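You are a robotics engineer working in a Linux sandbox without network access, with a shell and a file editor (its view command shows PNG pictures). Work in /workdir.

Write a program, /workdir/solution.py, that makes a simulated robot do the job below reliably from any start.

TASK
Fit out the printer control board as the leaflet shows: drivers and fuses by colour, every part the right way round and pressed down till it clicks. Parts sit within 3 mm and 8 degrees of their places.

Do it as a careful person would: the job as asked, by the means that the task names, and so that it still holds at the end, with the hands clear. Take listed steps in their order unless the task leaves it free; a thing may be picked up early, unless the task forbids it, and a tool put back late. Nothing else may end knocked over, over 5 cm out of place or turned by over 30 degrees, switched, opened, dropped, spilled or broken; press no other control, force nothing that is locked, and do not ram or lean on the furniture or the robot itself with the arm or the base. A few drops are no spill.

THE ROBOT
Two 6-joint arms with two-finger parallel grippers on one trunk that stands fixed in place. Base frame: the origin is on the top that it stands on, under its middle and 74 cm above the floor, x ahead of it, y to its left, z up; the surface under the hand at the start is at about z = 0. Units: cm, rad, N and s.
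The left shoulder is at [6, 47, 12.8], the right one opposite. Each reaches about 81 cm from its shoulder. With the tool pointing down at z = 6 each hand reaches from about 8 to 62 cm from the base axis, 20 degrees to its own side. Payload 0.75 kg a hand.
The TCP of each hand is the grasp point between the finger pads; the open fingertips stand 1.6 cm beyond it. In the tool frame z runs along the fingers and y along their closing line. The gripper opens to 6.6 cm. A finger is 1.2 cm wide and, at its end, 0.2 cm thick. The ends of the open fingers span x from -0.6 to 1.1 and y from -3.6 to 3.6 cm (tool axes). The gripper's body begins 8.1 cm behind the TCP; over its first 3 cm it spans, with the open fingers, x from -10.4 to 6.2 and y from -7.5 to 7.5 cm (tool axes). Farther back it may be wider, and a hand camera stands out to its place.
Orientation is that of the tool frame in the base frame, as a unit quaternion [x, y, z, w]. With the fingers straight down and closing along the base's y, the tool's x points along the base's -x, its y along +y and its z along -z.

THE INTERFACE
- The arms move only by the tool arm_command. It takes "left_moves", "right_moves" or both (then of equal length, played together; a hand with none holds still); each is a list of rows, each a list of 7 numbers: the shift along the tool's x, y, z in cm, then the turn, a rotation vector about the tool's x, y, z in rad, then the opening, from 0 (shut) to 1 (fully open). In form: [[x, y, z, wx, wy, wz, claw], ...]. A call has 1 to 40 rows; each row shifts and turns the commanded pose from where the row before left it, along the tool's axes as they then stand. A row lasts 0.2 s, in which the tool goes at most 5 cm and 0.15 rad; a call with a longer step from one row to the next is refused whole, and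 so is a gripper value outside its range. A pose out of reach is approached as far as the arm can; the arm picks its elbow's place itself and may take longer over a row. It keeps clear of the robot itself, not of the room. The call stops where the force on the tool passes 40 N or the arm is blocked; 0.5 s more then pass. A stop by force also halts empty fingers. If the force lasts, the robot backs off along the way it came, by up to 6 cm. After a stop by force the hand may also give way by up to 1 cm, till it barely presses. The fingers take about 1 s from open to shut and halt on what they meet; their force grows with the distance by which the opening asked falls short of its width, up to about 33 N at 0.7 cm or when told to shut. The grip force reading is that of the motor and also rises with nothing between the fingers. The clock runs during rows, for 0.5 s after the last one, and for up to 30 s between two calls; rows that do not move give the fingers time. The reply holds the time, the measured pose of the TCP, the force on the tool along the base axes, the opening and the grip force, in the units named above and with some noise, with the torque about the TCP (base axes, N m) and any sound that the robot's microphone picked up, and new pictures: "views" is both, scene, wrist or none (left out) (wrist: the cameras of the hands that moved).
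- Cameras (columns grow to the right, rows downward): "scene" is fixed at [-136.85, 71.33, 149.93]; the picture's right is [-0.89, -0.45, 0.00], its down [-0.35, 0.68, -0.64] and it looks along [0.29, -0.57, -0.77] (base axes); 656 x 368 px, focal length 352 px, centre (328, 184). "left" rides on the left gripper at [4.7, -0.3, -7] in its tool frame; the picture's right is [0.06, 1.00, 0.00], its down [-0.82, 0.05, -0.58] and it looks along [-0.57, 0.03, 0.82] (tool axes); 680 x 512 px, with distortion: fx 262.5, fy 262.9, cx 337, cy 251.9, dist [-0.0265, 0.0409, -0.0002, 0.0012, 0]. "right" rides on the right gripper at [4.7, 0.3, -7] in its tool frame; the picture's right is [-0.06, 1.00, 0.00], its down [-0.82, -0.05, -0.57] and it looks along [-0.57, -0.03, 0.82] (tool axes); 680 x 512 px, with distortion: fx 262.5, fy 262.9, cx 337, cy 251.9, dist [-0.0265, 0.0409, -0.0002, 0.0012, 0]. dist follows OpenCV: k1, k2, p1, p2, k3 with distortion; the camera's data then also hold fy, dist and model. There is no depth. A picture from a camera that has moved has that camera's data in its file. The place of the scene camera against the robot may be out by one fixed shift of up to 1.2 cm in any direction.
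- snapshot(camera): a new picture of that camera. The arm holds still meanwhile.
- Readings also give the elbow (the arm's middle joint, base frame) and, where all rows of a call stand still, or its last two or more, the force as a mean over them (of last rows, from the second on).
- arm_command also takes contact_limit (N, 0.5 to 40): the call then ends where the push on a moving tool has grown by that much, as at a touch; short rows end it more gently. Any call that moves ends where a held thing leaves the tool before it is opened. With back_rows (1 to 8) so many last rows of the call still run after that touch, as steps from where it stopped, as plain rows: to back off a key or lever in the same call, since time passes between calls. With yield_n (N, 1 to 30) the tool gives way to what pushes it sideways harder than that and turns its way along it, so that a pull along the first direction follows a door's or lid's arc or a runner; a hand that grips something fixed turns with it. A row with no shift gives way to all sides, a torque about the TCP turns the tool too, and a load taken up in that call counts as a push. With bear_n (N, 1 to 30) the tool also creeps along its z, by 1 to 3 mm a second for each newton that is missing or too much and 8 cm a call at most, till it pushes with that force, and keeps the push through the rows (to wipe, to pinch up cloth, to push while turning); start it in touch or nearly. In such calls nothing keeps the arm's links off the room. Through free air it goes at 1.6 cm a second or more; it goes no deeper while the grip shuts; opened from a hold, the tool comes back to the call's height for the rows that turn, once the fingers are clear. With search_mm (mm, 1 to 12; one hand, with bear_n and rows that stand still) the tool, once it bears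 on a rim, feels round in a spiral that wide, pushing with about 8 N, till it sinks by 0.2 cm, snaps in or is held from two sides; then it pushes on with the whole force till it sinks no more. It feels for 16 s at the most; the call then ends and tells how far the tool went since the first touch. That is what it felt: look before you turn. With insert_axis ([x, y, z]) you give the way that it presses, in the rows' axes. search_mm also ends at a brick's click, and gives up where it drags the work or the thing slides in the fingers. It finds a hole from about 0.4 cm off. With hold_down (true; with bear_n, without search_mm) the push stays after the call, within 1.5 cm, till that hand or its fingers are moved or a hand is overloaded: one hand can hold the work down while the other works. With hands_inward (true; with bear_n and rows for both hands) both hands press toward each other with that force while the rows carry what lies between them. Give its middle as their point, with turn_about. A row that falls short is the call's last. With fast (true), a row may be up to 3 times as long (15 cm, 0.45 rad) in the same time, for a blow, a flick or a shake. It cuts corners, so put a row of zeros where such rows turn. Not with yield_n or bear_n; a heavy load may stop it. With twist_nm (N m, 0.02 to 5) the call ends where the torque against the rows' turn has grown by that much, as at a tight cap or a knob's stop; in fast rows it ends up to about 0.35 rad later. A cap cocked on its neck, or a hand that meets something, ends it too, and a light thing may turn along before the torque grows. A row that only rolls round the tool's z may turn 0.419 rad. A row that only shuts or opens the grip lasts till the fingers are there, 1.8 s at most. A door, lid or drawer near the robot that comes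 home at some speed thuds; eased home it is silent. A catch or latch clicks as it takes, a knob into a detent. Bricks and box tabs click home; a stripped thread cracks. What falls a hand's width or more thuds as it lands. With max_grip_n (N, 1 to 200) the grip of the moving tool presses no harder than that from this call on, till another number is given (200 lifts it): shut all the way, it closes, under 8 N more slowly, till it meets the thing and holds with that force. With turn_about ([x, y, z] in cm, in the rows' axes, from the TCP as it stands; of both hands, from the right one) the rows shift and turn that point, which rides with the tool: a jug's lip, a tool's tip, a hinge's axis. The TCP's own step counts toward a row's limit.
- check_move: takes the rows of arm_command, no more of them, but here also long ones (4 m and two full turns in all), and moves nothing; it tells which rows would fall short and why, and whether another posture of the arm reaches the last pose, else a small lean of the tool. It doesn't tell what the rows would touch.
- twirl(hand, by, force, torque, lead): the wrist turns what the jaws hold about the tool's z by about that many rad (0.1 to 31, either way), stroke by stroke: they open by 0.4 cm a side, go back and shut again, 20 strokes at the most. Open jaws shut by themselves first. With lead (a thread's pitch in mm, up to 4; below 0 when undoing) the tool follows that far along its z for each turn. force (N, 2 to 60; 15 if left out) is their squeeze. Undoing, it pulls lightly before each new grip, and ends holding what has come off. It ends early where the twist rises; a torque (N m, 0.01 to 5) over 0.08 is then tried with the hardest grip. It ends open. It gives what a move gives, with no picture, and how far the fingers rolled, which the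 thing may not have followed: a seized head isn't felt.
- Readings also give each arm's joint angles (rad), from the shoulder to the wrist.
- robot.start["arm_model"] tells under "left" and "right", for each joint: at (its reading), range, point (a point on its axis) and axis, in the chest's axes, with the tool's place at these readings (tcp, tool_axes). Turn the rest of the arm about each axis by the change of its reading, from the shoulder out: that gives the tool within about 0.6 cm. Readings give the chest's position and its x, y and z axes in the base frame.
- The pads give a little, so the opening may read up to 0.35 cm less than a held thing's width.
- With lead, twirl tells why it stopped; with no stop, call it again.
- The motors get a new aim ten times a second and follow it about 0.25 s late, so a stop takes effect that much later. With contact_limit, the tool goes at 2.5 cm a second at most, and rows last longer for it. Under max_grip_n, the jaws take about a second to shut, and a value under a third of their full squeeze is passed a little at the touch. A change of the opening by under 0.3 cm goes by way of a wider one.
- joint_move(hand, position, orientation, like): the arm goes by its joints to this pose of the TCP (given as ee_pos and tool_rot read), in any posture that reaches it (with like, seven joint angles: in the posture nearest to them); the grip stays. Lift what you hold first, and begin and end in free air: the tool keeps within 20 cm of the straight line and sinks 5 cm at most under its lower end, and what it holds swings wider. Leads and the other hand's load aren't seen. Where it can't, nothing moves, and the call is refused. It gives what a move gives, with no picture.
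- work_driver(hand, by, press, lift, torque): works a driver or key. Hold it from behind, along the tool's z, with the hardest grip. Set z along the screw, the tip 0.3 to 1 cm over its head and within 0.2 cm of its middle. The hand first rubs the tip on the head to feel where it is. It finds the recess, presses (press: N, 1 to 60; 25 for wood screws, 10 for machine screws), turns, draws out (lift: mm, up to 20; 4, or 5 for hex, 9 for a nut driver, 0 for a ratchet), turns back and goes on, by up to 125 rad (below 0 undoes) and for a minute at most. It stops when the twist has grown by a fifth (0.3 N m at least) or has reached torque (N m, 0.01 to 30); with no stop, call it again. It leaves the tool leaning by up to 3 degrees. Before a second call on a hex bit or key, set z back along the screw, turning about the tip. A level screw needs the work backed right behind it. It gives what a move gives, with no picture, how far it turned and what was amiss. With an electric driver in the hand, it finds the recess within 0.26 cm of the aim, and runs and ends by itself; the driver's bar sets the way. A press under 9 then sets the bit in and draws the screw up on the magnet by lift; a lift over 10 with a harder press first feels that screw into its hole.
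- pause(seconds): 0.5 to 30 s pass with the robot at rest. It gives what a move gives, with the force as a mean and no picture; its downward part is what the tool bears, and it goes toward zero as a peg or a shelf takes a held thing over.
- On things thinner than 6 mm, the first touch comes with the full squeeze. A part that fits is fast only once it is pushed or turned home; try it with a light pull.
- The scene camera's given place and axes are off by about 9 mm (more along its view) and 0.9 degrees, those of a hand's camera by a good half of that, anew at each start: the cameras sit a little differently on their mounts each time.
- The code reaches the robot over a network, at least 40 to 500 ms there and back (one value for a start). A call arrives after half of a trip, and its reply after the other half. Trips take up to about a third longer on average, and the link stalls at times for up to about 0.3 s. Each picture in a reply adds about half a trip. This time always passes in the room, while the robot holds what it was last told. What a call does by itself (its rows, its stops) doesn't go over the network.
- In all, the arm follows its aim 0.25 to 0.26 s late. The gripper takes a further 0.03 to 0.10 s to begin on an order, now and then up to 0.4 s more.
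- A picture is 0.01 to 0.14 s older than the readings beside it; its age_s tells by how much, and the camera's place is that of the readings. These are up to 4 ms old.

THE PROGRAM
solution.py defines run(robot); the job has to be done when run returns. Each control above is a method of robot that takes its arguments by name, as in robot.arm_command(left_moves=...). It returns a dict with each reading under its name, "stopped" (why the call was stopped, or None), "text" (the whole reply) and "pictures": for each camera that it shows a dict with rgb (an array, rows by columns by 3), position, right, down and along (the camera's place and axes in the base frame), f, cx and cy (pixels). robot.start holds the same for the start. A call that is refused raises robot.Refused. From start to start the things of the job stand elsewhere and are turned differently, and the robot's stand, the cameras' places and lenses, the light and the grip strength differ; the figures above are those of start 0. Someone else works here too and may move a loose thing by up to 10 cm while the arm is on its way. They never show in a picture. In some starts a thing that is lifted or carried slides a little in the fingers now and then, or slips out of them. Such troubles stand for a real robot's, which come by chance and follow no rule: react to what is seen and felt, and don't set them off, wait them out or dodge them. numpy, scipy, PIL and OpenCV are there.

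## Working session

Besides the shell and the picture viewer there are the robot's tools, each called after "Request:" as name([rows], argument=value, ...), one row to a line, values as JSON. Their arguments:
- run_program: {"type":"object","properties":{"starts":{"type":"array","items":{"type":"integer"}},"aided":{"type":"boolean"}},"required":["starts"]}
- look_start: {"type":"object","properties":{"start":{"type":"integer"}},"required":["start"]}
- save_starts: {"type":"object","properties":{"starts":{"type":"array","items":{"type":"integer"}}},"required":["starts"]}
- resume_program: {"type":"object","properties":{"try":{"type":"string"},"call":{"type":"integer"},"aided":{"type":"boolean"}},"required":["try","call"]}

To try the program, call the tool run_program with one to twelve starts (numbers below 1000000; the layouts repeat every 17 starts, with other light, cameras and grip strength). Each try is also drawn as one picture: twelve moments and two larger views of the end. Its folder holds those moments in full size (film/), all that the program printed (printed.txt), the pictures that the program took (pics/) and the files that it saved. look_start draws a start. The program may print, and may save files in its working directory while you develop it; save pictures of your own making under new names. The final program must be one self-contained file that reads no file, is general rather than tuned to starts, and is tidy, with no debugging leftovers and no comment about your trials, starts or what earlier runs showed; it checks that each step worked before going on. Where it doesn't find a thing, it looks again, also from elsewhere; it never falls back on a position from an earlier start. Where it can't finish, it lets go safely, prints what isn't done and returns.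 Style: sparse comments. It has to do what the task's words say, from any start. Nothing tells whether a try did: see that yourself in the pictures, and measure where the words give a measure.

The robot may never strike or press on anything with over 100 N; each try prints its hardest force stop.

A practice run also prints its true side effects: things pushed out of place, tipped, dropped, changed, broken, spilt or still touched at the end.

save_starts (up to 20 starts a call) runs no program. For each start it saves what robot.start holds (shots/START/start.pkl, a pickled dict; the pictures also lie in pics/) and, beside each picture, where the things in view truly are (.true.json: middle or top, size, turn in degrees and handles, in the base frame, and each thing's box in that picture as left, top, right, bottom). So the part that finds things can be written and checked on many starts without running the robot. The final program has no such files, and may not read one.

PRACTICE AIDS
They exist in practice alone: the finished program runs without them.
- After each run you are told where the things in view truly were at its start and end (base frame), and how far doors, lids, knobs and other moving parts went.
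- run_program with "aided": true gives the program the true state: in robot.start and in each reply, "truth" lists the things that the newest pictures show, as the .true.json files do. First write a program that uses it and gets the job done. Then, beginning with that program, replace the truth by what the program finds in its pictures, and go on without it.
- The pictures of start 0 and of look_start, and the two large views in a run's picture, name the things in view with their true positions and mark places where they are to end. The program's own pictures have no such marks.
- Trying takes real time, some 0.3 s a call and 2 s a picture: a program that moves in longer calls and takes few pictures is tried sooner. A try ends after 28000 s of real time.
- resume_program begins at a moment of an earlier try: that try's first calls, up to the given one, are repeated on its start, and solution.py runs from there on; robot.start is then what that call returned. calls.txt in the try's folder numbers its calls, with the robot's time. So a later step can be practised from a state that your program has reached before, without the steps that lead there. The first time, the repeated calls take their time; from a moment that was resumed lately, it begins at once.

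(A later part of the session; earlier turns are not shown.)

Request:
run_program(starts=[21,26,23,34], aided=true)

```text
start 21: the program ran to its end; ended at 9970 s after 2790 calls; force stops 0; side effects: none; picture: runs/021_start21/film.png
truly, at the start (base frame, cm): purple motor driver middle [25.9, 24.8, 0.6], turned -91.0 degrees; red motor driver middle [41.1, 0.1, 0.6], turned 87.0 degrees; yellow motor driver middle [36.2, 25.2, 0.6], turned 41.0 degrees; pink motor driver middle [31.3, 13.6, 1.2], turned -90.0 degrees; wide terminal plug middle [41.5, -11.2, 1.2], turned 60.0 degrees; narrow terminal plug middle [36.1, -35.0, 1.2], turned 5.0 degrees; relay middle [18.1, 5.3, 1.5], turned -45.0 degrees; radio module middle [27.6, -17.1, 0.8], turned -87.0 degrees; memory card middle [26.1, 18.6, 2.2], turned -90.0 degrees; memory stick middle [26.1, 13.2, 2.9], turned -90.0 degrees; heat sink middle [43.1, 22.0, 0.8], turned -41.0 degrees; heat sink middle [44.3, 13.1, 0.8], turned 82.0 degrees; leaflet middle [57.2, -14.1, 13.3], turned -99.0 degrees; fuse holder middle [31.7, -23.3, 0.7], turned -90.0 degrees; driver holder middle [31.7, 16.0, 0.9], turned -90.0 degrees; drive yoke middle [24.7, 29.8, 1.2], turned -90.0 degrees
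truly, at the end (base frame, cm): purple motor driver middle [32.1, 4.0, 2.0], turned -90.0 degrees; red motor driver middle [32.1, 0.7, 2.2], turned -89.0 degrees; yellow motor driver middle [32.1, -2.6, 2.0], turned -90.0 degrees; pink motor driver middle [28.8, -5.7, 2.2], turned -90.0 degrees; brown fuse middle [24.8, -4.1, 2.5], turned -91.0 degrees; red fuse middle [24.9, -6.6, 2.5], turned 89.0 degrees; blue fuse middle [25.2, -9.1, 2.9], turned 90.0 degrees; wide terminal plug middle [24.7, 3.7, 2.7], turned -89.0 degrees; narrow terminal plug middle [24.7, -0.7, 3.0], turned -89.0 degrees; relay middle [25.7, -16.0, 0.8], turned -48.0 degrees; radio module middle [32.3, -10.7, 2.2], turned -88.0 degrees; memory stick middle [28.4, 4.2, 3.7], turned -87.0 degrees; heat sink middle [31.8, -5.6, 2.6], turned -89.0 degrees; heat sink middle [32.1, 4.0, 3.1], turned -90.0 degrees; heat sink middle [32.1, -2.6, 3.1], turned 90.0 degrees; heat sink middle [32.1, 0.7, 3.2], turned -88.0 degrees
 not found
596 TROUBLE yellow driver not found
628 TROUBLE yellow driver not found
660 TROUBLE yellow driver not found
692 TROUBLE yellow driver not found
719 TROUBLE yellow driver not found
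751 TROUBLE yellow driver not found
762 TROUBLE pink driver the grip was wrong
809 TROUBLE pink driver it has moved
863 TROUBLE pink driver not found
892 TROUBLE pink driver not found
921 TROUBLE pink driver not found
949 TROUBLE pink driver not found
978 TROUBLE pink driver not found
1004 TROUBLE heat sink of the purple driver it has moved
1384 TROUBLE brown fuse it did not go in
1446 TROUBLE brown fuse not found
1467 TROUBLE brown fuse no grasp
1472 TROUBLE brown fuse no grasp
1477 TROUBLE brown fuse no grasp
1482 TROUBLE brown fuse no grasp
1487 TROUBLE brown fuse no grasp
1492 TROUBLE brown fuse no grasp
1626 TROUBLE blue fuse it has moved
1632 TROUBLE blue fuse it has moved
1638 TROUBLE blue fuse it has moved
1644 TROUBLE blue fuse it has moved
1650 TROUBLE blue fuse it has moved
1656 TROUBLE blue fuse it has moved
1662 TROUBLE blue fuse it has moved
1712 TROUBLE wide plug not found
1746 TROUBLE wide plug not found
1780 TROUBLE wide plug not found
1815 TROUBLE wide plug not found
1850 TROUBLE wide plug not found
1886 TROUBLE wide plug not found
1921 TROUBLE wide plug not found
1955 TROUBLE wide plug not found
2011 TROUBLE narrow plug it did not go in
2066 TROUBLE narrow plug it did not go in
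2122 TROUBLE narrow plug it did not go in
2178 TROUBLE narrow plug it did not go in
2232 TROUBLE narrow plug it did not go in
2294 TROUBLE relay the fingers met something
2333 TROUBLE relay the fingers met something
2341 TROUBLE relay the fingers met something
2349 TROUBLE relay the fingers met something
2358 TROUBLE relay the fingers met something
2466 TROUBLE relay it did not go in
2549 TROUBLE card not found
2580 TROUBLE card not found
2611 TROUBLE card not found
2640 TROUBLE card not found
2670 TROUBLE card not found
2699 TROUBLE card not found
2728 TROUBLE card not found
2759 TROUBLE card not found
2788 TROUBLE card not found
Not fitted: the purple driver (not found)
Not fitted: the red driver (not found)
Not fitted: the yellow driver (not found)
Not fitted: the pink driver (not found)
Not fitted: the heat sink of the pink driver (not reached)
Not fitted: the brown fuse (no grasp)
Not fitted: the blue fuse (it has moved)
Not fitted: the wide plug (not found)
Not fitted: the relay (it did not go in)
Not fitted: the card (not found)
calls 2791 pics 1637 real 13670 cpu 2812

start 26: the program ran to its end; ended at 8452 s after 2382 calls; force stops 1, the hardest at 40 N; side effects: none; picture: runs/021_start26/film.png
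truly, at the start (base frame, cm): purple motor driver middle [28.1, 16.3, 1.2], turned 96.0 degrees; red motor driver middle [32.0, 11.0, 1.2], turned 136.0 degrees; yellow motor driver middle [28.9, 24.8, 0.6], turned -129.0 degrees; pink motor driver middle [22.2, 8.9, 0.6], turned 140.0 degrees; wide terminal plug middle [26.8, -39.7, 1.2], turned -132.0 degrees; relay middle [39.4, -34.8, 1.5], turned 14.0 degrees; radio module middle [33.6, -10.0, 0.8], turned -75.0 degrees; memory stick middle [21.1, 13.2, 2.9], turned -90.0 degrees; heat sink middle [39.8, -6.6, 0.8], turned 83.0 degrees; heat sink middle [36.1, 2.7, 0.8], turned -97.0 degrees; driver holder middle [26.7, 16.0, 0.9], turned -90.0 degrees; retaining cap middle [33.2, 30.5, 0.8], turned -90.0 degrees; leaflet middle [53.5, 4.4, 13.3], turned -86.0 degrees; idler gear middle [26.4, 32.5, 0.8], turned -90.0 degrees; spur gear middle [33.7, 37.5, 0.6], turned -90.0 degrees; fuse holder middle [26.7, -23.3, 0.7], turned -90.0 degrees
truly, at the end (base frame, cm): purple motor driver middle [27.1, 4.0, 2.2], turned -90.0 degrees; red motor driver middle [27.1, 0.7, 2.2], turned -91.0 degrees; yellow motor driver middle [27.1, -2.6, 2.2], turned -90.0 degrees; pink motor driver middle [27.1, -5.9, 2.2], turned 90.0 degrees; brown fuse middle [19.9, -4.1, 2.5], turned 89.0 degrees; red fuse middle [19.9, -6.6, 2.5], turned -91.0 degrees; blue fuse middle [19.9, -9.1, 2.5], turned -91.0 degrees; wide terminal plug middle [19.7, 3.7, 2.7], turned -90.0 degrees; narrow terminal plug middle [19.6, -0.6, 2.7], turned -90.0 degrees; relay middle [20.1, -11.9, 3.0], turned 92.0 degrees; radio module middle [27.3, -10.7, 2.2], turned -91.0 degrees; memory stick middle [23.5, 4.1, 3.8], turned -92.0 degrees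; heat sink middle [27.1, 4.0, 3.2], turned 89.0 degrees; heat sink middle [27.1, -5.9, 3.2], turned -90.0 degrees; heat sink middle [27.1, 0.7, 3.2], turned 90.0 degrees; heat sink middle [27.1, -2.6, 3.2], turned 89.0 degrees
er not found
121 TROUBLE purple driver not found
153 TROUBLE purple driver not found
188 TROUBLE purple driver not found
220 TROUBLE purple driver not found
255 TROUBLE purple driver not found
290 TROUBLE purple driver not found
325 TROUBLE purple driver not found
404 TROUBLE yellow driver not found
440 TROUBLE yellow driver not found
474 TROUBLE yellow driver not found
513 TROUBLE yellow driver not found
549 TROUBLE yellow driver not found
585 TROUBLE yellow driver not found
619 TROUBLE yellow driver not found
693 TROUBLE pink driver not found
721 TROUBLE pink driver not found
749 TROUBLE pink driver not found
776 TROUBLE pink driver not found
804 TROUBLE pink driver not found
832 TROUBLE pink driver not found
860 TROUBLE pink driver not found
888 TROUBLE pink driver not found
917 TROUBLE heat sink of the red driver the fingers met something
1076 TROUBLE brown fuse not found
1111 TROUBLE brown fuse not found
1142 TROUBLE brown fuse not found
1173 TROUBLE brown fuse not found
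1210 TROUBLE brown fuse not found
1242 TROUBLE brown fuse not found
1275 TROUBLE brown fuse not found
1309 TROUBLE red fuse the fingers met something
1413 TROUBLE blue fuse it did not go in
1427 TROUBLE blue fuse the grip was wrong
1528 TROUBLE wide plug it did not go in
1579 TROUBLE wide plug it did not go in
1627 TROUBLE wide plug it did not go in
1680 TROUBLE wide plug it did not go in
1734 TROUBLE wide plug it did not go in
1788 TROUBLE wide plug it did not go in
1863 TROUBLE narrow plug it did not go in
1919 TROUBLE narrow plug it did not go in
1974 TROUBLE narrow plug it did not go in
2028 TROUBLE narrow plug it did not go in
2083 TROUBLE narrow plug it did not go in
2140 TROUBLE narrow plug it did not go in
2221 TROUBLE narrow plug not found
2228 TROUBLE narrow plug it has moved
2275 TROUBLE card it has moved
2281 TROUBLE card it has moved
2295 TROUBLE card it has moved
2309 TROUBLE card it has moved
2319 TROUBLE card it has moved
2326 STOP stopped in row 6 (left hand): the force on the tool passed its limit at 40 N (the readings are from after the stop); the commanded pose is now the measured one [0.4 -1.4 1.8]
2327 TROUBLE card the fingers met something
2338 TROUBLE card it has moved
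2351 TROUBLE card it has moved
2380 TROUBLE card not found
Not fitted: the purple driver (not found)
Not fitted: the pink driver (not found)
Not fitted: the brown fuse (not found)
Not fitted: the narrow plug (it has moved)
Not fitted: the card (not found)
calls 2383 pics 1325 real 11923 cpu 2322

start 23: the program ran to its end; ended at 7617 s after 2103 calls; force stops 1, the hardest at 40 N; side effects: none; picture: runs/021_start23/film.png
truly, at the start (base frame, cm): purple motor driver middle [34.0, 7.1, 1.2], turned -132.0 degrees; red motor driver middle [39.9, -8.7, 0.6], turned -142.0 degrees; yellow motor driver middle [37.5, 11.8, 1.2], turned 91.0 degrees; pink motor driver middle [29.5, 2.9, 0.8], turned -122.0 degrees; brown fuse middle [21.5, -37.8, 0.3], turned -165.0 degrees; red fuse middle [37.0, -42.7, 0.3], turned -92.0 degrees; wide terminal plug middle [44.0, -23.8, 1.2], turned -1.0 degrees; narrow terminal plug middle [45.0, -6.9, 1.2], turned 59.0 degrees; relay middle [41.1, -15.4, 1.5], turned -53.0 degrees; radio module middle [31.1, -20.9, 0.8], turned -126.0 degrees; memory card middle [26.5, 14.7, 2.2], turned -92.0 degrees; memory stick middle [26.3, 9.3, 2.9], turned -92.0 degrees; heat sink middle [43.5, 8.9, 0.8], turned 14.0 degrees; driver holder middle [32.0, 11.9, 0.9], turned -92.0 degrees; retaining cap middle [38.2, 25.5, 0.8], turned -90.0 degrees; drive yoke middle [24.7, 24.8, 1.2], turned -90.0 degrees
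truly, at the end (base frame, cm): purple motor driver middle [32.1, -1.0, 2.0], turned -89.0 degrees; red motor driver middle [32.1, -4.3, 2.0], turned -90.0 degrees; yellow motor driver middle [32.1, -7.6, 2.2], turned -90.0 degrees; pink motor driver middle [32.1, -10.9, 2.2], turned -91.0 degrees; brown fuse middle [24.9, -9.1, 2.5], turned 89.0 degrees; red fuse middle [24.8, -11.6, 2.5], turned -89.0 degrees; blue fuse middle [4.1, -15.8, 0.3], turned 14.0 degrees; wide terminal plug middle [24.6, -1.3, 2.7], turned -90.0 degrees; narrow terminal plug middle [44.2, -8.3, 0.7], turned 55.0 degrees; relay middle [19.2, -16.8, 1.0], turned -84.0 degrees; radio module middle [31.1, -20.9, 0.8], turned -126.0 degrees; memory card middle [27.3, 15.4, 2.2], turned -95.0 degrees; memory stick middle [28.3, -0.8, 3.8], turned -90.0 degrees; heat sink middle [32.1, -4.3, 3.1], turned -90.0 degrees; heat sink middle [32.1, -7.6, 3.2], turned 90.0 degrees; heat sink middle [32.1, -10.9, 3.2], turned -91.0 degrees
asp
1095 TROUBLE radio no grasp
1100 TROUBLE radio no grasp
1103 TROUBLE radio no grasp
1108 TROUBLE radio no grasp
1111 TROUBLE radio no grasp
1116 TROUBLE radio no grasp
1187 TROUBLE brown fuse not found
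1219 TROUBLE brown fuse not found
1251 TROUBLE brown fuse not found
1293 TROUBLE brown fuse not found
1324 TROUBLE brown fuse not found
1356 TROUBLE brown fuse not found
1388 TROUBLE brown fuse not found
1447 TROUBLE blue fuse the fingers met something
1456 TROUBLE blue fuse the fingers met something
1464 TROUBLE blue fuse the fingers met something
1473 TROUBLE blue fuse the fingers met something
1481 TROUBLE blue fuse the fingers met something
1490 TROUBLE blue fuse the fingers met something
1498 TROUBLE blue fuse the fingers met something
1508 TROUBLE blue fuse the fingers met something
1516 TROUBLE blue fuse the fingers met something
1524 TROUBLE wide plug the fingers met something
1610 TROUBLE wide plug it did not go in
1662 TROUBLE wide plug it did not go in
1702 TROUBLE narrow plug the fingers met something
1710 TROUBLE narrow plug the fingers met something
1719 TROUBLE narrow plug the fingers met something
1727 TROUBLE narrow plug the fingers met something
1735 TROUBLE narrow plug the fingers met something
1743 TROUBLE narrow plug the fingers met something
1751 TROUBLE narrow plug the fingers met something
1759 TROUBLE narrow plug the fingers met something
1767 TROUBLE narrow plug the fingers met something
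1775 TROUBLE relay the fingers met something
1784 TROUBLE relay the fingers met something
1792 TROUBLE relay the fingers met something
1800 TROUBLE relay the fingers met something
1808 TROUBLE relay the fingers met something
1817 TROUBLE relay the fingers met something
1826 TROUBLE relay the fingers met something
1834 TROUBLE relay the fingers met something
1885 TROUBLE card it has moved
1898 TROUBLE card the fingers met something
1927 TROUBLE card not found
1956 TROUBLE card not found
1985 TROUBLE card not found
2014 TROUBLE card not found
2043 TROUBLE card not found
2072 TROUBLE card not found
2101 TROUBLE card not found
Not fitted: the purple driver (not found)
Not fitted: the yellow driver (not found)
Not fitted: the pink driver (not found)
Not fitted: the radio (no grasp)
Not fitted: the brown fuse (not found)
Not fitted: the blue fuse (the fingers met something)
Not fitted: the narrow plug (the fingers met something)
Not fitted: the relay (the fingers met something)
Not fitted: the card (not found)
calls 2104 pics 1256 real 10623 cpu 2315

start 34: the program ran to its end; ended at 8145 s after 1887 calls; force stops 4, the hardest at 52 N; side effects: gb cap was pushed out of place; picture: runs/021_start34/film.png
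truly, at the start (base frame, cm): purple motor driver middle [31.4, 22.4, 0.6], turned 54.0 degrees; red motor driver middle [42.1, -1.6, 0.6], turned -96.0 degrees; pink motor driver middle [30.6, 6.0, 0.6], turned -95.0 degrees; blue fuse middle [27.0, -15.3, 1.7], turned -154.0 degrees; narrow terminal plug middle [40.2, -37.9, 1.2], turned -37.0 degrees; radio module middle [32.3, -34.1, 0.8], turned -179.0 degrees; memory card middle [26.6, 16.8, 2.2], turned -96.0 degrees; memory stick middle [26.0, 11.4, 2.9], turned -96.0 degrees; heat sink middle [42.0, 3.3, 0.8], turned 69.0 degrees; heat sink middle [32.6, -29.9, 0.8], turned 82.0 degrees; heat sink middle [43.7, -32.3, 0.8], turned 65.0 degrees; driver holder middle [31.9, 13.6, 0.9], turned -96.0 degrees; retaining cap middle [38.2, 25.5, 0.8], turned -90.0 degrees; drive yoke middle [24.7, 24.8, 1.2], turned -90.0 degrees; leaflet middle [56.8, 0.8, 13.3], turned -90.0 degrees; idler gear middle [31.4, 27.5, 0.8], turned -90.0 degrees
truly, at the end (base frame, cm): purple motor driver middle [32.1, -1.0, 2.0], turned -90.0 degrees; red motor driver middle [32.1, -4.3, 2.0], turned -90.0 degrees; yellow motor driver middle [32.1, -7.6, 2.2], turned -90.0 degrees; pink motor driver middle [32.1, -10.9, 2.1], turned -90.0 degrees; brown fuse middle [24.9, -9.1, 2.4], turned -91.0 degrees; red fuse middle [24.9, -11.6, 2.4], turned 90.0 degrees; blue fuse middle [24.9, -14.1, 2.4], turned 91.0 degrees; wide terminal plug middle [24.5, -1.3, 2.8], turned -90.0 degrees; narrow terminal plug middle [24.7, -5.7, 2.7], turned -91.0 degrees; relay middle [25.1, -17.0, 3.0], turned -89.0 degrees; radio module middle [32.3, -15.7, 2.2], turned -90.0 degrees; memory card middle [26.4, 16.9, 2.2], turned -97.0 degrees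; memory stick middle [28.4, -0.9, 3.7], turned -89.0 degrees; heat sink middle [32.1, -1.0, 3.1], turned 90.0 degrees; heat sink middle [32.1, -11.0, 3.1], turned 89.0 degrees; heat sink middle [32.1, -4.3, 3.1], turned 91.0 degrees
2.1]
934 STOP stopped in row 4 (right hand): the force on the tool passed its limit at 40 N (the readings are from after the stop); the commanded pose is now the measured one [0.5 1.7 0.5]
935 TROUBLE brown fuse stopped in row 4 (right hand): the force on the tool passed its limit at 40 N (the readings are from after the stop); the commanded pose is now the measured one
936 STOP stopped in row 3 (right hand): the force on the tool passed its limit at 46 N (the readings are from after the stop); the commanded pose is now the measured one [0.3 -0.9 6.9]
942 TROUBLE brown fuse it has moved
946 TROUBLE brown fuse it has moved
999 TROUBLE red fuse no grasp
1083 TROUBLE blue fuse not found
1117 TROUBLE blue fuse not found
1151 TROUBLE blue fuse not found
1185 TROUBLE blue fuse not found
1218 TROUBLE blue fuse not found
1253 TROUBLE blue fuse not found
1284 TROUBLE blue fuse not found
1334 TROUBLE wide plug it did not go in
1393 TROUBLE wide plug not found
1413 TROUBLE wide plug the grip was wrong
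1419 TROUBLE wide plug it has moved
1425 TROUBLE wide plug it has moved
1455 TROUBLE wide plug not found
1490 TROUBLE wide plug not found
1543 TROUBLE narrow plug not found
1550 TROUBLE narrow plug it has moved
1558 TROUBLE narrow plug the grip was wrong
1570 TROUBLE narrow plug the grip was wrong
1582 TROUBLE narrow plug the grip was wrong
1600 STOP stopped in row 7 (left hand): the force on the tool passed its limit at 40 N (the readings are from after the stop); the commanded pose is now the measured one [-1.2 4.5 1.8]
1611 STOP stopped in row 4 (left hand): the held thing left the tool; the commanded pose is now the measured one [-11.1 25.4 -3.0]
1612 TROUBLE narrow plug stopped in row 4 (left hand): the held thing left the tool; the commanded pose is now the measured one
1628 TROUBLE narrow plug no grasp
1643 TROUBLE narrow plug the grip was wrong
1734 TROUBLE stick it did not go in
1786 TROUBLE card not found
1791 TROUBLE card it has moved
1823 TROUBLE card not found
1829 TROUBLE card it has moved
1836 TROUBLE card it has moved
1864 TROUBLE card not found
1870 TROUBLE card it has moved
1878 TROUBLE card it has moved
1885 TROUBLE card it has moved
Not fitted: the purple driver (not found)
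Not fitted: the red driver (not found)
Not fitted: the pink driver (not found)
Not fitted: the blue fuse (not found)
Not fitted: the wide plug (not found)
Not fitted: the narrow plug (the grip was wrong)
Not fitted: the card (it has moved)
calls 1888 pics 1259 real 11294 cpu 2439
```

```bash
cd /workdir; ls; wc -l src/*.py dev/*.py; ls runs | tail -20; df -h /workdir | tail -1; free -m
```

```text
data
dev
pics
py
runs
shots
solution.py
src
start0
tmp
   178 src/a_geom.py
   159 src/b_models.py
   206 src/c_fit.py
   275 src/d_arm.py
    91 src/e_board.py
    79 src/f_space.py
   269 src/g_scene.py
   171 src/h_plan.py
   260 src/i_bench.py
   282 src/j_job.py
    19 dev/armfit.py
    48 dev/armfit2.py
    47 dev/ba0.py
    15 dev/ba1.py
    34 dev/ba2.py
    66 dev/base0.py
    11 dev/build.py
    44 dev/cal_board.py
    18 dev/cal_board2.py
    44 dev/cal_finger.py
    20 dev/cal_holder.py
    98 dev/cal_parts.py
    61 dev/calib.py
     3 dev/ed.py
    41 dev/hooks.py
    12 dev/mont.py
    13 dev/prep.py
    29 dev/rep.py
    39 dev/replay.py
    35 dev/stiff.py
    30 dev/t_close.py
    32 dev/t_plan.py
    23 dev/t_survey.py
    23 dev/tools.py
    53 dev/track.py
    46 dev/x0.py
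    19 dev/x1.py
   103 dev/x2.py
   117 dev/x3.py
    26 dev/x4.py
    20 dev/x5.py
  3159 total
012_start12
012_start2
012_start4
013_start1
013_start12
013_start2
013_start5
014_start5
015_start5
016_start12
017_start0
017_start1
017_start2
018_start5
019_start2
020_start5
021_start21
021_start23
021_start26
021_start34
/dev/vda        252G  5.2G   77G   7% /
               total        used        free      shared  buff/cache   available
Mem:            3984         311        3737          13         119        3673
Swap:              0           0           0
```

```bash
cd /workdir; cat src/a_geom.py src/b_models.py
```

```text
"""Fits out the printer control board: finds each part, turns it upright, plugs it in and checks it."""
import contextlib
import functools
import itertools
import operator
from types import SimpleNamespace

import cv2
import numpy as np
from scipy.linalg import block_diag
from scipy.ndimage import map_coordinates
from scipy.optimize import least_squares
from scipy.sparse import diags
from scipy.sparse.csgraph import dijkstra
from scipy.spatial.transform import Rotation
from scipy.stats import siegelslopes

# ---------------------------------------------------------------- geometry (cm, rad)

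X, Y, Z = np.eye(3)
DEG = np.pi / 180
CORNERS = np.array(list(itertools.product((0, 1), repeat=3)), float)
norm = np.linalg.norm
note = say = lambda *a, **k: None  # DEV


def rot(vector):
    return cv2.Rodrigues(np.array(vector, float))[0]


def rotvec(R):
    return Rotation.from_matrix(R[..., :3, :3]).as_rotvec()


def frame(p=(0, 0, 0), R=np.eye(3)):
    T = np.eye(4)
    T[:3, :3], T[:3, 3] = R, p
    return T


def inv(T):
    return np.linalg.inv(T)


def carry(T, points):
    return points @ T[:3, :3].T + T[:3, 3]


def nudge(T, step):
    """Shifts a frame and turns it about its own origin, along its parent's axes."""
    return frame(T[:3, 3] + step[:3], rot(step[3:]) @ T[:3, :3])


def gap(A, B):
    """The nudge that takes frame B to frame A."""
    return np.r_[A[:3, 3] - B[:3, 3], rotvec(A[:3, :3] @ B[:3, :3].T)]


def raised(T, height):
    return frame(T[:3, 3] + height * Z, T[:3, :3])


def doubt_about(pivot, T, axes, shifts, turns):
    """The covariance of nudges of T that shift it along some axes and turn it about them through a pivot."""
    J = block_diag(axes * shifts, axes * turns)
    J[:3, 3:] = np.cross(J[3:, 3:].T, T[:3, 3] - pivot).T
    return J @ J.T


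def heading(T):
    return np.arctan2(T[1, 0], T[0, 0])


def on_table(x, y, yaw):
    return frame((x, y, 0), rot(yaw * Z))


# ---------------------------------------------------------------- shapes

def ring(x, y, w, d, z):
    return np.array([[x + a * w / 2, y + b * d / 2, z] for a, b in ((-1, -1), (1, -1), (1, 1), (-1, 1))])


def band(lower, upper, paint):
    return [(np.array([lower[i - 1], lower[i], upper[i], upper[i - 1]]), paint) for i in range(4)]


def block(x, y, w, d, z0, z1, paint):
    lower, upper = ring(x, y, w, d, z0), ring(x, y, w, d, z1)
    return band(lower, upper, paint) + [(upper, paint), (lower[::-1], paint)]


def rounded(x, y, w, d, z0, z1, paint, edge):
    """A block with its edges taken off."""
    half = np.array([w, d, z1 - z0]) / 2
    points = ((2 * CORNERS[:, None] - 1) * (half - edge + edge * np.eye(3))).reshape(-1, 3)
    faces = []
    for normal in np.array([n for n in itertools.product((-1, 0, 1), repeat=3) if any(n)]):
        quad = points[points @ normal > (points @ normal).max() - 1e-6]
        spokes = quad - quad.mean(0)
        quad = quad[np.argsort(np.arctan2(spokes @ np.cross(normal, spokes[0]), spokes @ spokes[0]))]
        faces.append((quad[[0, 1, 2, -1]] + (x, y, (z0 + z1) / 2), paint))
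    return faces


def top_mark(x, y, w, d, z, paint):
    return [(ring(x, y, w, d, z), paint)]


def front_mark(x, z, w, h, y, paint):
    return [(ring(x, z, w, h, y)[:, [0, 2, 1]], paint)]


def socket(x, y, w, d, z0, z1, paint, wall=0.17):
    floor, throat = (ring(x, y, w - 2 * wall, d - 2 * wall, z) for z in (z0, z1 - wall))
    rim, side = ring(x, y, w, d, z1), "mirror" if paint == "metal" else paint
    return ([(floor, "mirror floor")] + band(throat, floor, "mirror inside") + band(rim, throat, paint + " rim")
            + band(ring(x, y, w, d, z0), rim, side))


class Shape:
    """Solids made of painted quads; a paint's first word names its colour."""

    def __init__(self, solids):
        self.solids = solids
        faces = [face for solid in solids for face in solid]
        self.quads = np.array([quad for quad, _ in faces])
        normals = np.cross(self.quads[:, 2] - self.quads[:, 0], self.quads[:, 3] - self.quads[:, 1])
        self.normals = normals / norm(normals, axis=1, keepdims=True)
        self.offsets = (self.normals * self.quads[:, 0]).sum(1)
        sides = (np.hstack([self.normals, -self.normals]) * ((1, 1.01, 0.9) * 2)).argmax(1)
        keys = [(paint, side) for (_, paint), side in zip(faces, sides)]
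        groups = list(dict.fromkeys(keys))
        self.group = np.array([0] + [groups.index(key) + 1 for key in keys], np.uint8)
        self.colours = [key[0].split()[0] for key in groups]
        self.alike = np.equal.outer(self.colours, self.colours).astype(np.float32)
        points = [np.vstack([quad for quad, _ in solid]) for solid in solids]
        self.boxes = np.array([[p.min(0), p.max(0)] for p in points])
        self.lo, self.hi = self.boxes[:, 0].min(0), self.boxes[:, 1].max(0)
        self.size, self.middle = self.hi - self.lo, (self.lo + self.hi) / 2
        self.corners = self.lo + CORNERS * self.size
        self.vertices = np.unique(np.vstack(points).round(3), axis=0)
        self.first = np.cumsum([0] + [len(solid) for solid in solids])
        self.tree = self.split(np.arange(len(solids)))

    def moved(self, T):
        return Shape([[(carry(T, quad), paint) for quad, paint in solid] for solid in self.solids])

    def placed(self, T):
        return [(T, *box, solid[-1][1].split()[0]) for box, solid in zip(self.boxes, self.solids)]

    def split(self, members):
        for axis in (2, 0, 1):
            lo, hi = self.boxes[members, :, axis].T
            for level in np.unique(hi)[:-1]:
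                under = hi <= level
                if (lo[~under] >= level - 1e-6).all():
                    return axis, level, self.split(members[under]), self.split(members[~under])
        return [face for m in members for face in range(self.first[m], self.first[m + 1])]

    def back_to_front(self, eye, node):
        if isinstance(node, list):
            return node
        axis, level, under, over = node
        far, near = (under, over) if eye[axis] > level else (over, under)
        return self.back_to_front(eye, far) + self.back_to_front(eye, near)

    def draw(self, view, T, window, fine):
        """Face numbers (0 for none) in a window of the picture, with `fine` samples per pixel."""
        x0, y0, x1, y1 = window
        eye = -T[:3, 3] @ T[:3, :3]
        facing = self.normals @ eye > self.offsets
        quads = np.rint(16 * ((view.project(carry(T, self.quads)) - (x0, y0) + 0.5) * fine - 0.5)).astype(np.int32)
        faces = np.zeros(((y1 - y0) * fine, (x1 - x0) * fine), np.uint8)
        for face in self.back_to_front(eye, self.tree):
            if facing[face]:
                cv2.fillConvexPoly(faces, quads[face], face + 1, cv2.LINE_8, 4)
        return faces
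from a_geom import *

# ---------------------------------------------------------------- colours, with the mat scaled to MAT

MAT = np.array([140, 160, 150], np.float32)
# hue and its range in degrees, least and most saturation, least and most brightness
COLOURS = {
    "pink": (342, 7, 0.2, 0.55, 70, 280), "red": (2, 5, 0.33, 1, 45, 270), "orange": (25, 5, 0.55, 1, 70, 280),
    "brown": (26, 6, 0.2, 0.8, 35, 170), "yellow": (51, 5, 0.45, 1, 55, 280), "green": (132, 5, 0.35, 0.8, 55, 230),
    "teal": (180, 5, 0.42, 0.85, 45, 220), "blue": (218, 7, 0.38, 1, 35, 230), "purple": (262, 9, 0.3, 0.75, 45, 220),
    "gold": (42, 10, 0.3, 0.9, 40, 260), "white": (0, 180, 0, 0.08, 75, 290), "metal": (0, 180, 0, 0.14, 45, 290),
    "black": (0, 180, 0, 0.2, 0, 75), "grey": (215, 30, 0.04, 0.22, 20, 135), "hole": (0, 180, 0, 1, 0, 70),
    "copper": (40, 25, 0, 0.8, 10, 150), "tin": (45, 60, 0, 0.1, 70, 290), "steel": (0, 180, 0, 0.15, 20, 330),
    "mat": (152, 10, 0.1, 0.16, 100, 210), "tray": (211, 12, 0.08, 0.16, 65, 150), "lacquer": (148, 8, 0.1, 0.7, 40, 130),
    "mirror": (0, 180, 0, 1, 0, 290),
}


def nearest_shade(rgb, limits):
    """For rows of pixels, the nearest colours within the limits of a named colour."""
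    hue, spread, pale, deep, dark, light = np.array(limits, np.float32).T
    h, s, v = cv2.split(cv2.cvtColor(np.maximum(rgb, 0.01, dtype=np.float32), cv2.COLOR_RGB2HSV))
    off = (h - hue + 180) % 360 - 180
    kept = np.clip(off, -spread, spread)
    saturation = np.clip(s * np.cos((off - kept) * DEG), pale, deep)
    value = np.clip(v * (2 - s) / (2 - saturation), dark, light)
    return cv2.cvtColor(cv2.merge([(hue + kept) % 360, saturation, value]), cv2.COLOR_HSV2RGB)


def likeness(rgb, colour):
    miss = ((rgb - nearest_shade(rgb, COLOURS[colour])) ** 2).sum(2)
    high, low = rgb.max(2), rgb.min(2)
    if COLOURS[colour][2] < 0.1:
        return np.exp(-miss / 72)
    return np.exp(-miss / (2 * (2.5 + 0.06 * (high - low)) ** 2)) * np.clip((high - low - 10) / 12, 0, 1)


# ---------------------------------------------------------------- the board (x right, y back, z from the table)

PCB = 1.5
DRIVER_X = {"purple": -7.5, "red": -4.2, "yellow": -0.9, "pink": 2.4}
FUSE_X = {"brown": 0.6, "red": 3.1, "blue": 5.6}


def board_socket(x, y, w, d, height, paint, wall=0.18):
    return socket(x, y, w, d, PCB, PCB + height, paint, wall)


SOCKETS = {
    **{f"{colour} driver": Shape([board_socket(x + dx, 3.4, 0.478, 2.255, 0.6, paint, 0.13)
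                                  for dx, paint in ((-0.635, "white"), (0.635, colour))])
       for colour, x in DRIVER_X.items()},
    **{f"{colour} fuse": Shape([board_socket(x, -3.8, 0.61, 1.945, 0.66, colour, 0.165)])
       for colour, x in FUSE_X.items()},
    "radio": Shape([board_socket(7.2, 3.6, 1.41, 0.86, 0.6, "yellow")]),
    "wide plug": Shape([board_socket(-7.2, -4, 3.29, 1.18, 0.81, "green")]),
    "narrow plug": Shape([board_socket(-2.8, -4, 1.77, 1.17, 0.81, "green")]),
    "relay": Shape([board_socket(8.4, -3.6, 1.3, 1.8, 0.72, "orange", 0.19)]),
    "stick": Shape([board_socket(-7.6, -0.2, 1.66, 0.87, 1.02, "metal", 0.16)]),
    "card": Shape([board_socket(7.0, 0, 2.88, 0.62, 1.2, "metal", 0.16)]),
}
CHIPS = [Shape([block(-1, -0.3, 1.6, 1.6, PCB, PCB + 0.09, "black")])] + [
    Shape([block(x + dx, -0.85, 0.63, 0.69, PCB, PCB + 0.19, "black") for dx in (0, 1)]) for x in (-4.88, 2.93)]
CAPACITORS = Shape([block(x + 1.72, 4.5, 0.6, 0.6, PCB, PCB + 0.7, "mirror") for x in DRIVER_X.values()])
FITTINGS = [*SOCKETS.values(), *CHIPS, CAPACITORS]
PLATE = Shape([block(0, 0, 22, 14, 0, 0.7, "mirror"), block(0, 0, 20, 12.4, 0.7, PCB, "lacquer")])

# ---------------------------------------------------------------- the parts, upright on z = 0 with the board's axes


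def driver(colour):
    pins = [block(x, y, 0.07, 0.07, 0, 0.59, "gold") for x in (-0.635, 0.635) for y in np.linspace(-0.89, 0.89, 8)]
    heads = [block(x, 0, 0.256, 2.03, 0.59, 0.855, paint + " head") for x, paint in ((-0.635, "white"), (0.635, colour))]
    card = block(0, 0, 1.54, 2.03, 0.855, 0.985, colour) + top_mark(-0.585, 0, 0.37, 2.03, 0.985, "white")
    return pins + heads + [card, block(0, 0, 0.57, 0.57, 0.985, 1.06, "black"),
                           block(0, -0.79, 0.22, 0.22, 0.985, 1.06, "metal")]


def heat_sink():
    fins = [block(0.3 * k, 0, 0.108, 1.36, 0.59, 1.6, "blue" if abs(k) == 3 else "blue fin") for k in range(-3, 4)]
    lips = [block(x, 0, 0.17, 1.36, 0, 0.3, "blue") for x in (-0.87, 0.87)]
    return fins + lips + [block(0, 0, 1.91, 1.36, 0.3, 0.59, "blue base"), top_mark(0, 0, 1.57, 1.36, 0, "mirror")]


def radio():
    card = block(0, 0, 2.58, 1.57, 0.82, 0.97, "black") + top_mark(0.95, 0, 0.5, 1.3, 0.97, "copper")
    can = block(-0.37, 0, 1.69, 1.28, 0.97, 1.46, "mirror can") + top_mark(-0.37, 0, 1.69, 1.28, 1.46, "tin")
    return [block(0, 0, 1, 0.5, 0, 0.82, "mirror"), card, can]


def fuse(colour):
    body = rounded(0, 0, 0.48, 1.88, 0.63, 1.86, colour, 0.03) + top_mark(0, 0, 0.32, 0.7, 1.86, "mirror")
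    return [body] + [block(0, y, 0.08, 0.47, 0, 0.63, "metal") for y in (-0.463, 0.463)]


def plug(poles):
    body = rounded(0, 0, 0.757 * poles, 1.29, 0.8, 2.27, "green", 0.03)
    for x in 0.765 * (np.arange(poles) - (poles - 1) / 2):
        body += top_mark(x, 0, 0.435, 0.435, 2.27, "hole") + front_mark(x, 1.52, 0.38, 0.38, -0.675, "metal")
    return [body, block(0, 0, 0.757 * poles - 0.24, 0.7, 0, 0.8, "green foot")]


def relay():
    blades = [block(x, y, 0.08, 0.36, 0, 0.72, "metal") for x in (-0.36, 0.36) for y in (-0.453, 0.453)]
    return blades + [rounded(0, 0, 1.54, 1.99, 0.72, 2.89, "orange", 0.04)]


def stick():
    body = rounded(0, 0, 1.66, 0.81, 1.27, 4.47, "teal", 0.08) + front_mark(0, 3.55, 0.83, 0.83, -0.405, "white")
    return [body, block(0, 0, 1.2, 0.45, 0, 1.27, "metal")]


def card():
    head = block(0, 0, 2.36, 0.2, 1.2, 3.19, "black") + front_mark(0, 2.29, 2.06, 1.53, -0.1, "white")
    return [head, block(0, 0, 2.36, 0.2, 0, 1.2, "black foot")]


class Kind:
    """A sort of part; `depth` is how far it goes in, and a reversible one may go in either way round."""

    def __init__(self, name, solids, colour, depth, reversible=False):
        self.name, self.shape, self.colour, self.depth = name, Shape(solids), colour, depth
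        self.telling = [colour] + {"radio": ["tin"], "card": ["white"]}.get(name, ["white"] * ("driver" in name))
        self.sure = 0.3 if colour == "black" else 0.7
        self.turns = [frame(R=rot(turn * Z)) for turn in (0, np.pi)[:1 + reversible]]
        lo, hi = max(self.shape.boxes, key=lambda box: norm(box[1] - box[0]))
        self.lookalikes = [frame((np.eye(3) - R) @ (lo + hi) / 2, R) for R in Rotation.create_group("O").as_matrix()
                           if abs(abs(R @ (hi - lo)) - (hi - lo)).max() < 0.5]

    def turn_between(self, A, B):
        return np.arccos(np.clip(max(((A @ turn)[:3, :3] * B[:3, :3]).sum() for turn in self.turns) / 2 - 0.5, -1, 1))


KINDS = {kind.name: kind for kind in [
    *(Kind(f"{colour} driver", driver(colour), colour, 0.6) for colour in DRIVER_X),
    Kind("heat sink", heat_sink(), "blue", 0.3, True),
    Kind("radio", radio(), "black", 0.6),
    *(Kind(f"{colour} fuse", fuse(colour), colour, 0.65, True) for colour in FUSE_X),
    Kind("wide plug", plug(4), "green", 0.8),
    Kind("narrow plug", plug(2), "green", 0.8),
    Kind("relay", relay(), "orange", 0.72, True),
    Kind("stick", stick(), "teal", 1.1),
    Kind("card", card(), "black", 1.2),
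]}


def holder(width, slots):
    return Shape([block(0, 0, width, 15.6, 0, 0.6, "tray")] + [socket(*slot, 0.6, 0.6 + h, "grey", 0.2) for *slot, h in slots])


HOLDERS = [
    holder(10.4, [(x + dx, y, 0.68, 2.4, 0.6) for x in (-2.4, 2.4) for dx in (-0.635, 0.635) for y in (-0.4, 5)]
           + [(2.8, -5.6, 1.8, 1, 1.1), (-2.6, -5.6, 2.95, 0.75, 1.2)]),
    holder(11.2, [(x, -5.8, 0.68, 2.05, 0.65) for x in (-3.7, 0, 3.7)]
           + [(-2.6, -0.2, 3.35, 1.25, 0.8), (3.4, -0.2, 1.85, 1.25, 0.8), (-2.8, 5.2, 1.45, 0.95, 0.6),
              (3, 5.2, 1.35, 1.85, 0.72)]),
]
SLOTS = {"driver": [frame((x, y, 0.6)) for x in (-2.4, 2.4) for y in (-0.4, 5)], "stick": [frame((2.8, -5.6, 0.6))],
         "card": [frame((-2.6, -5.6, 0.6))]}
```

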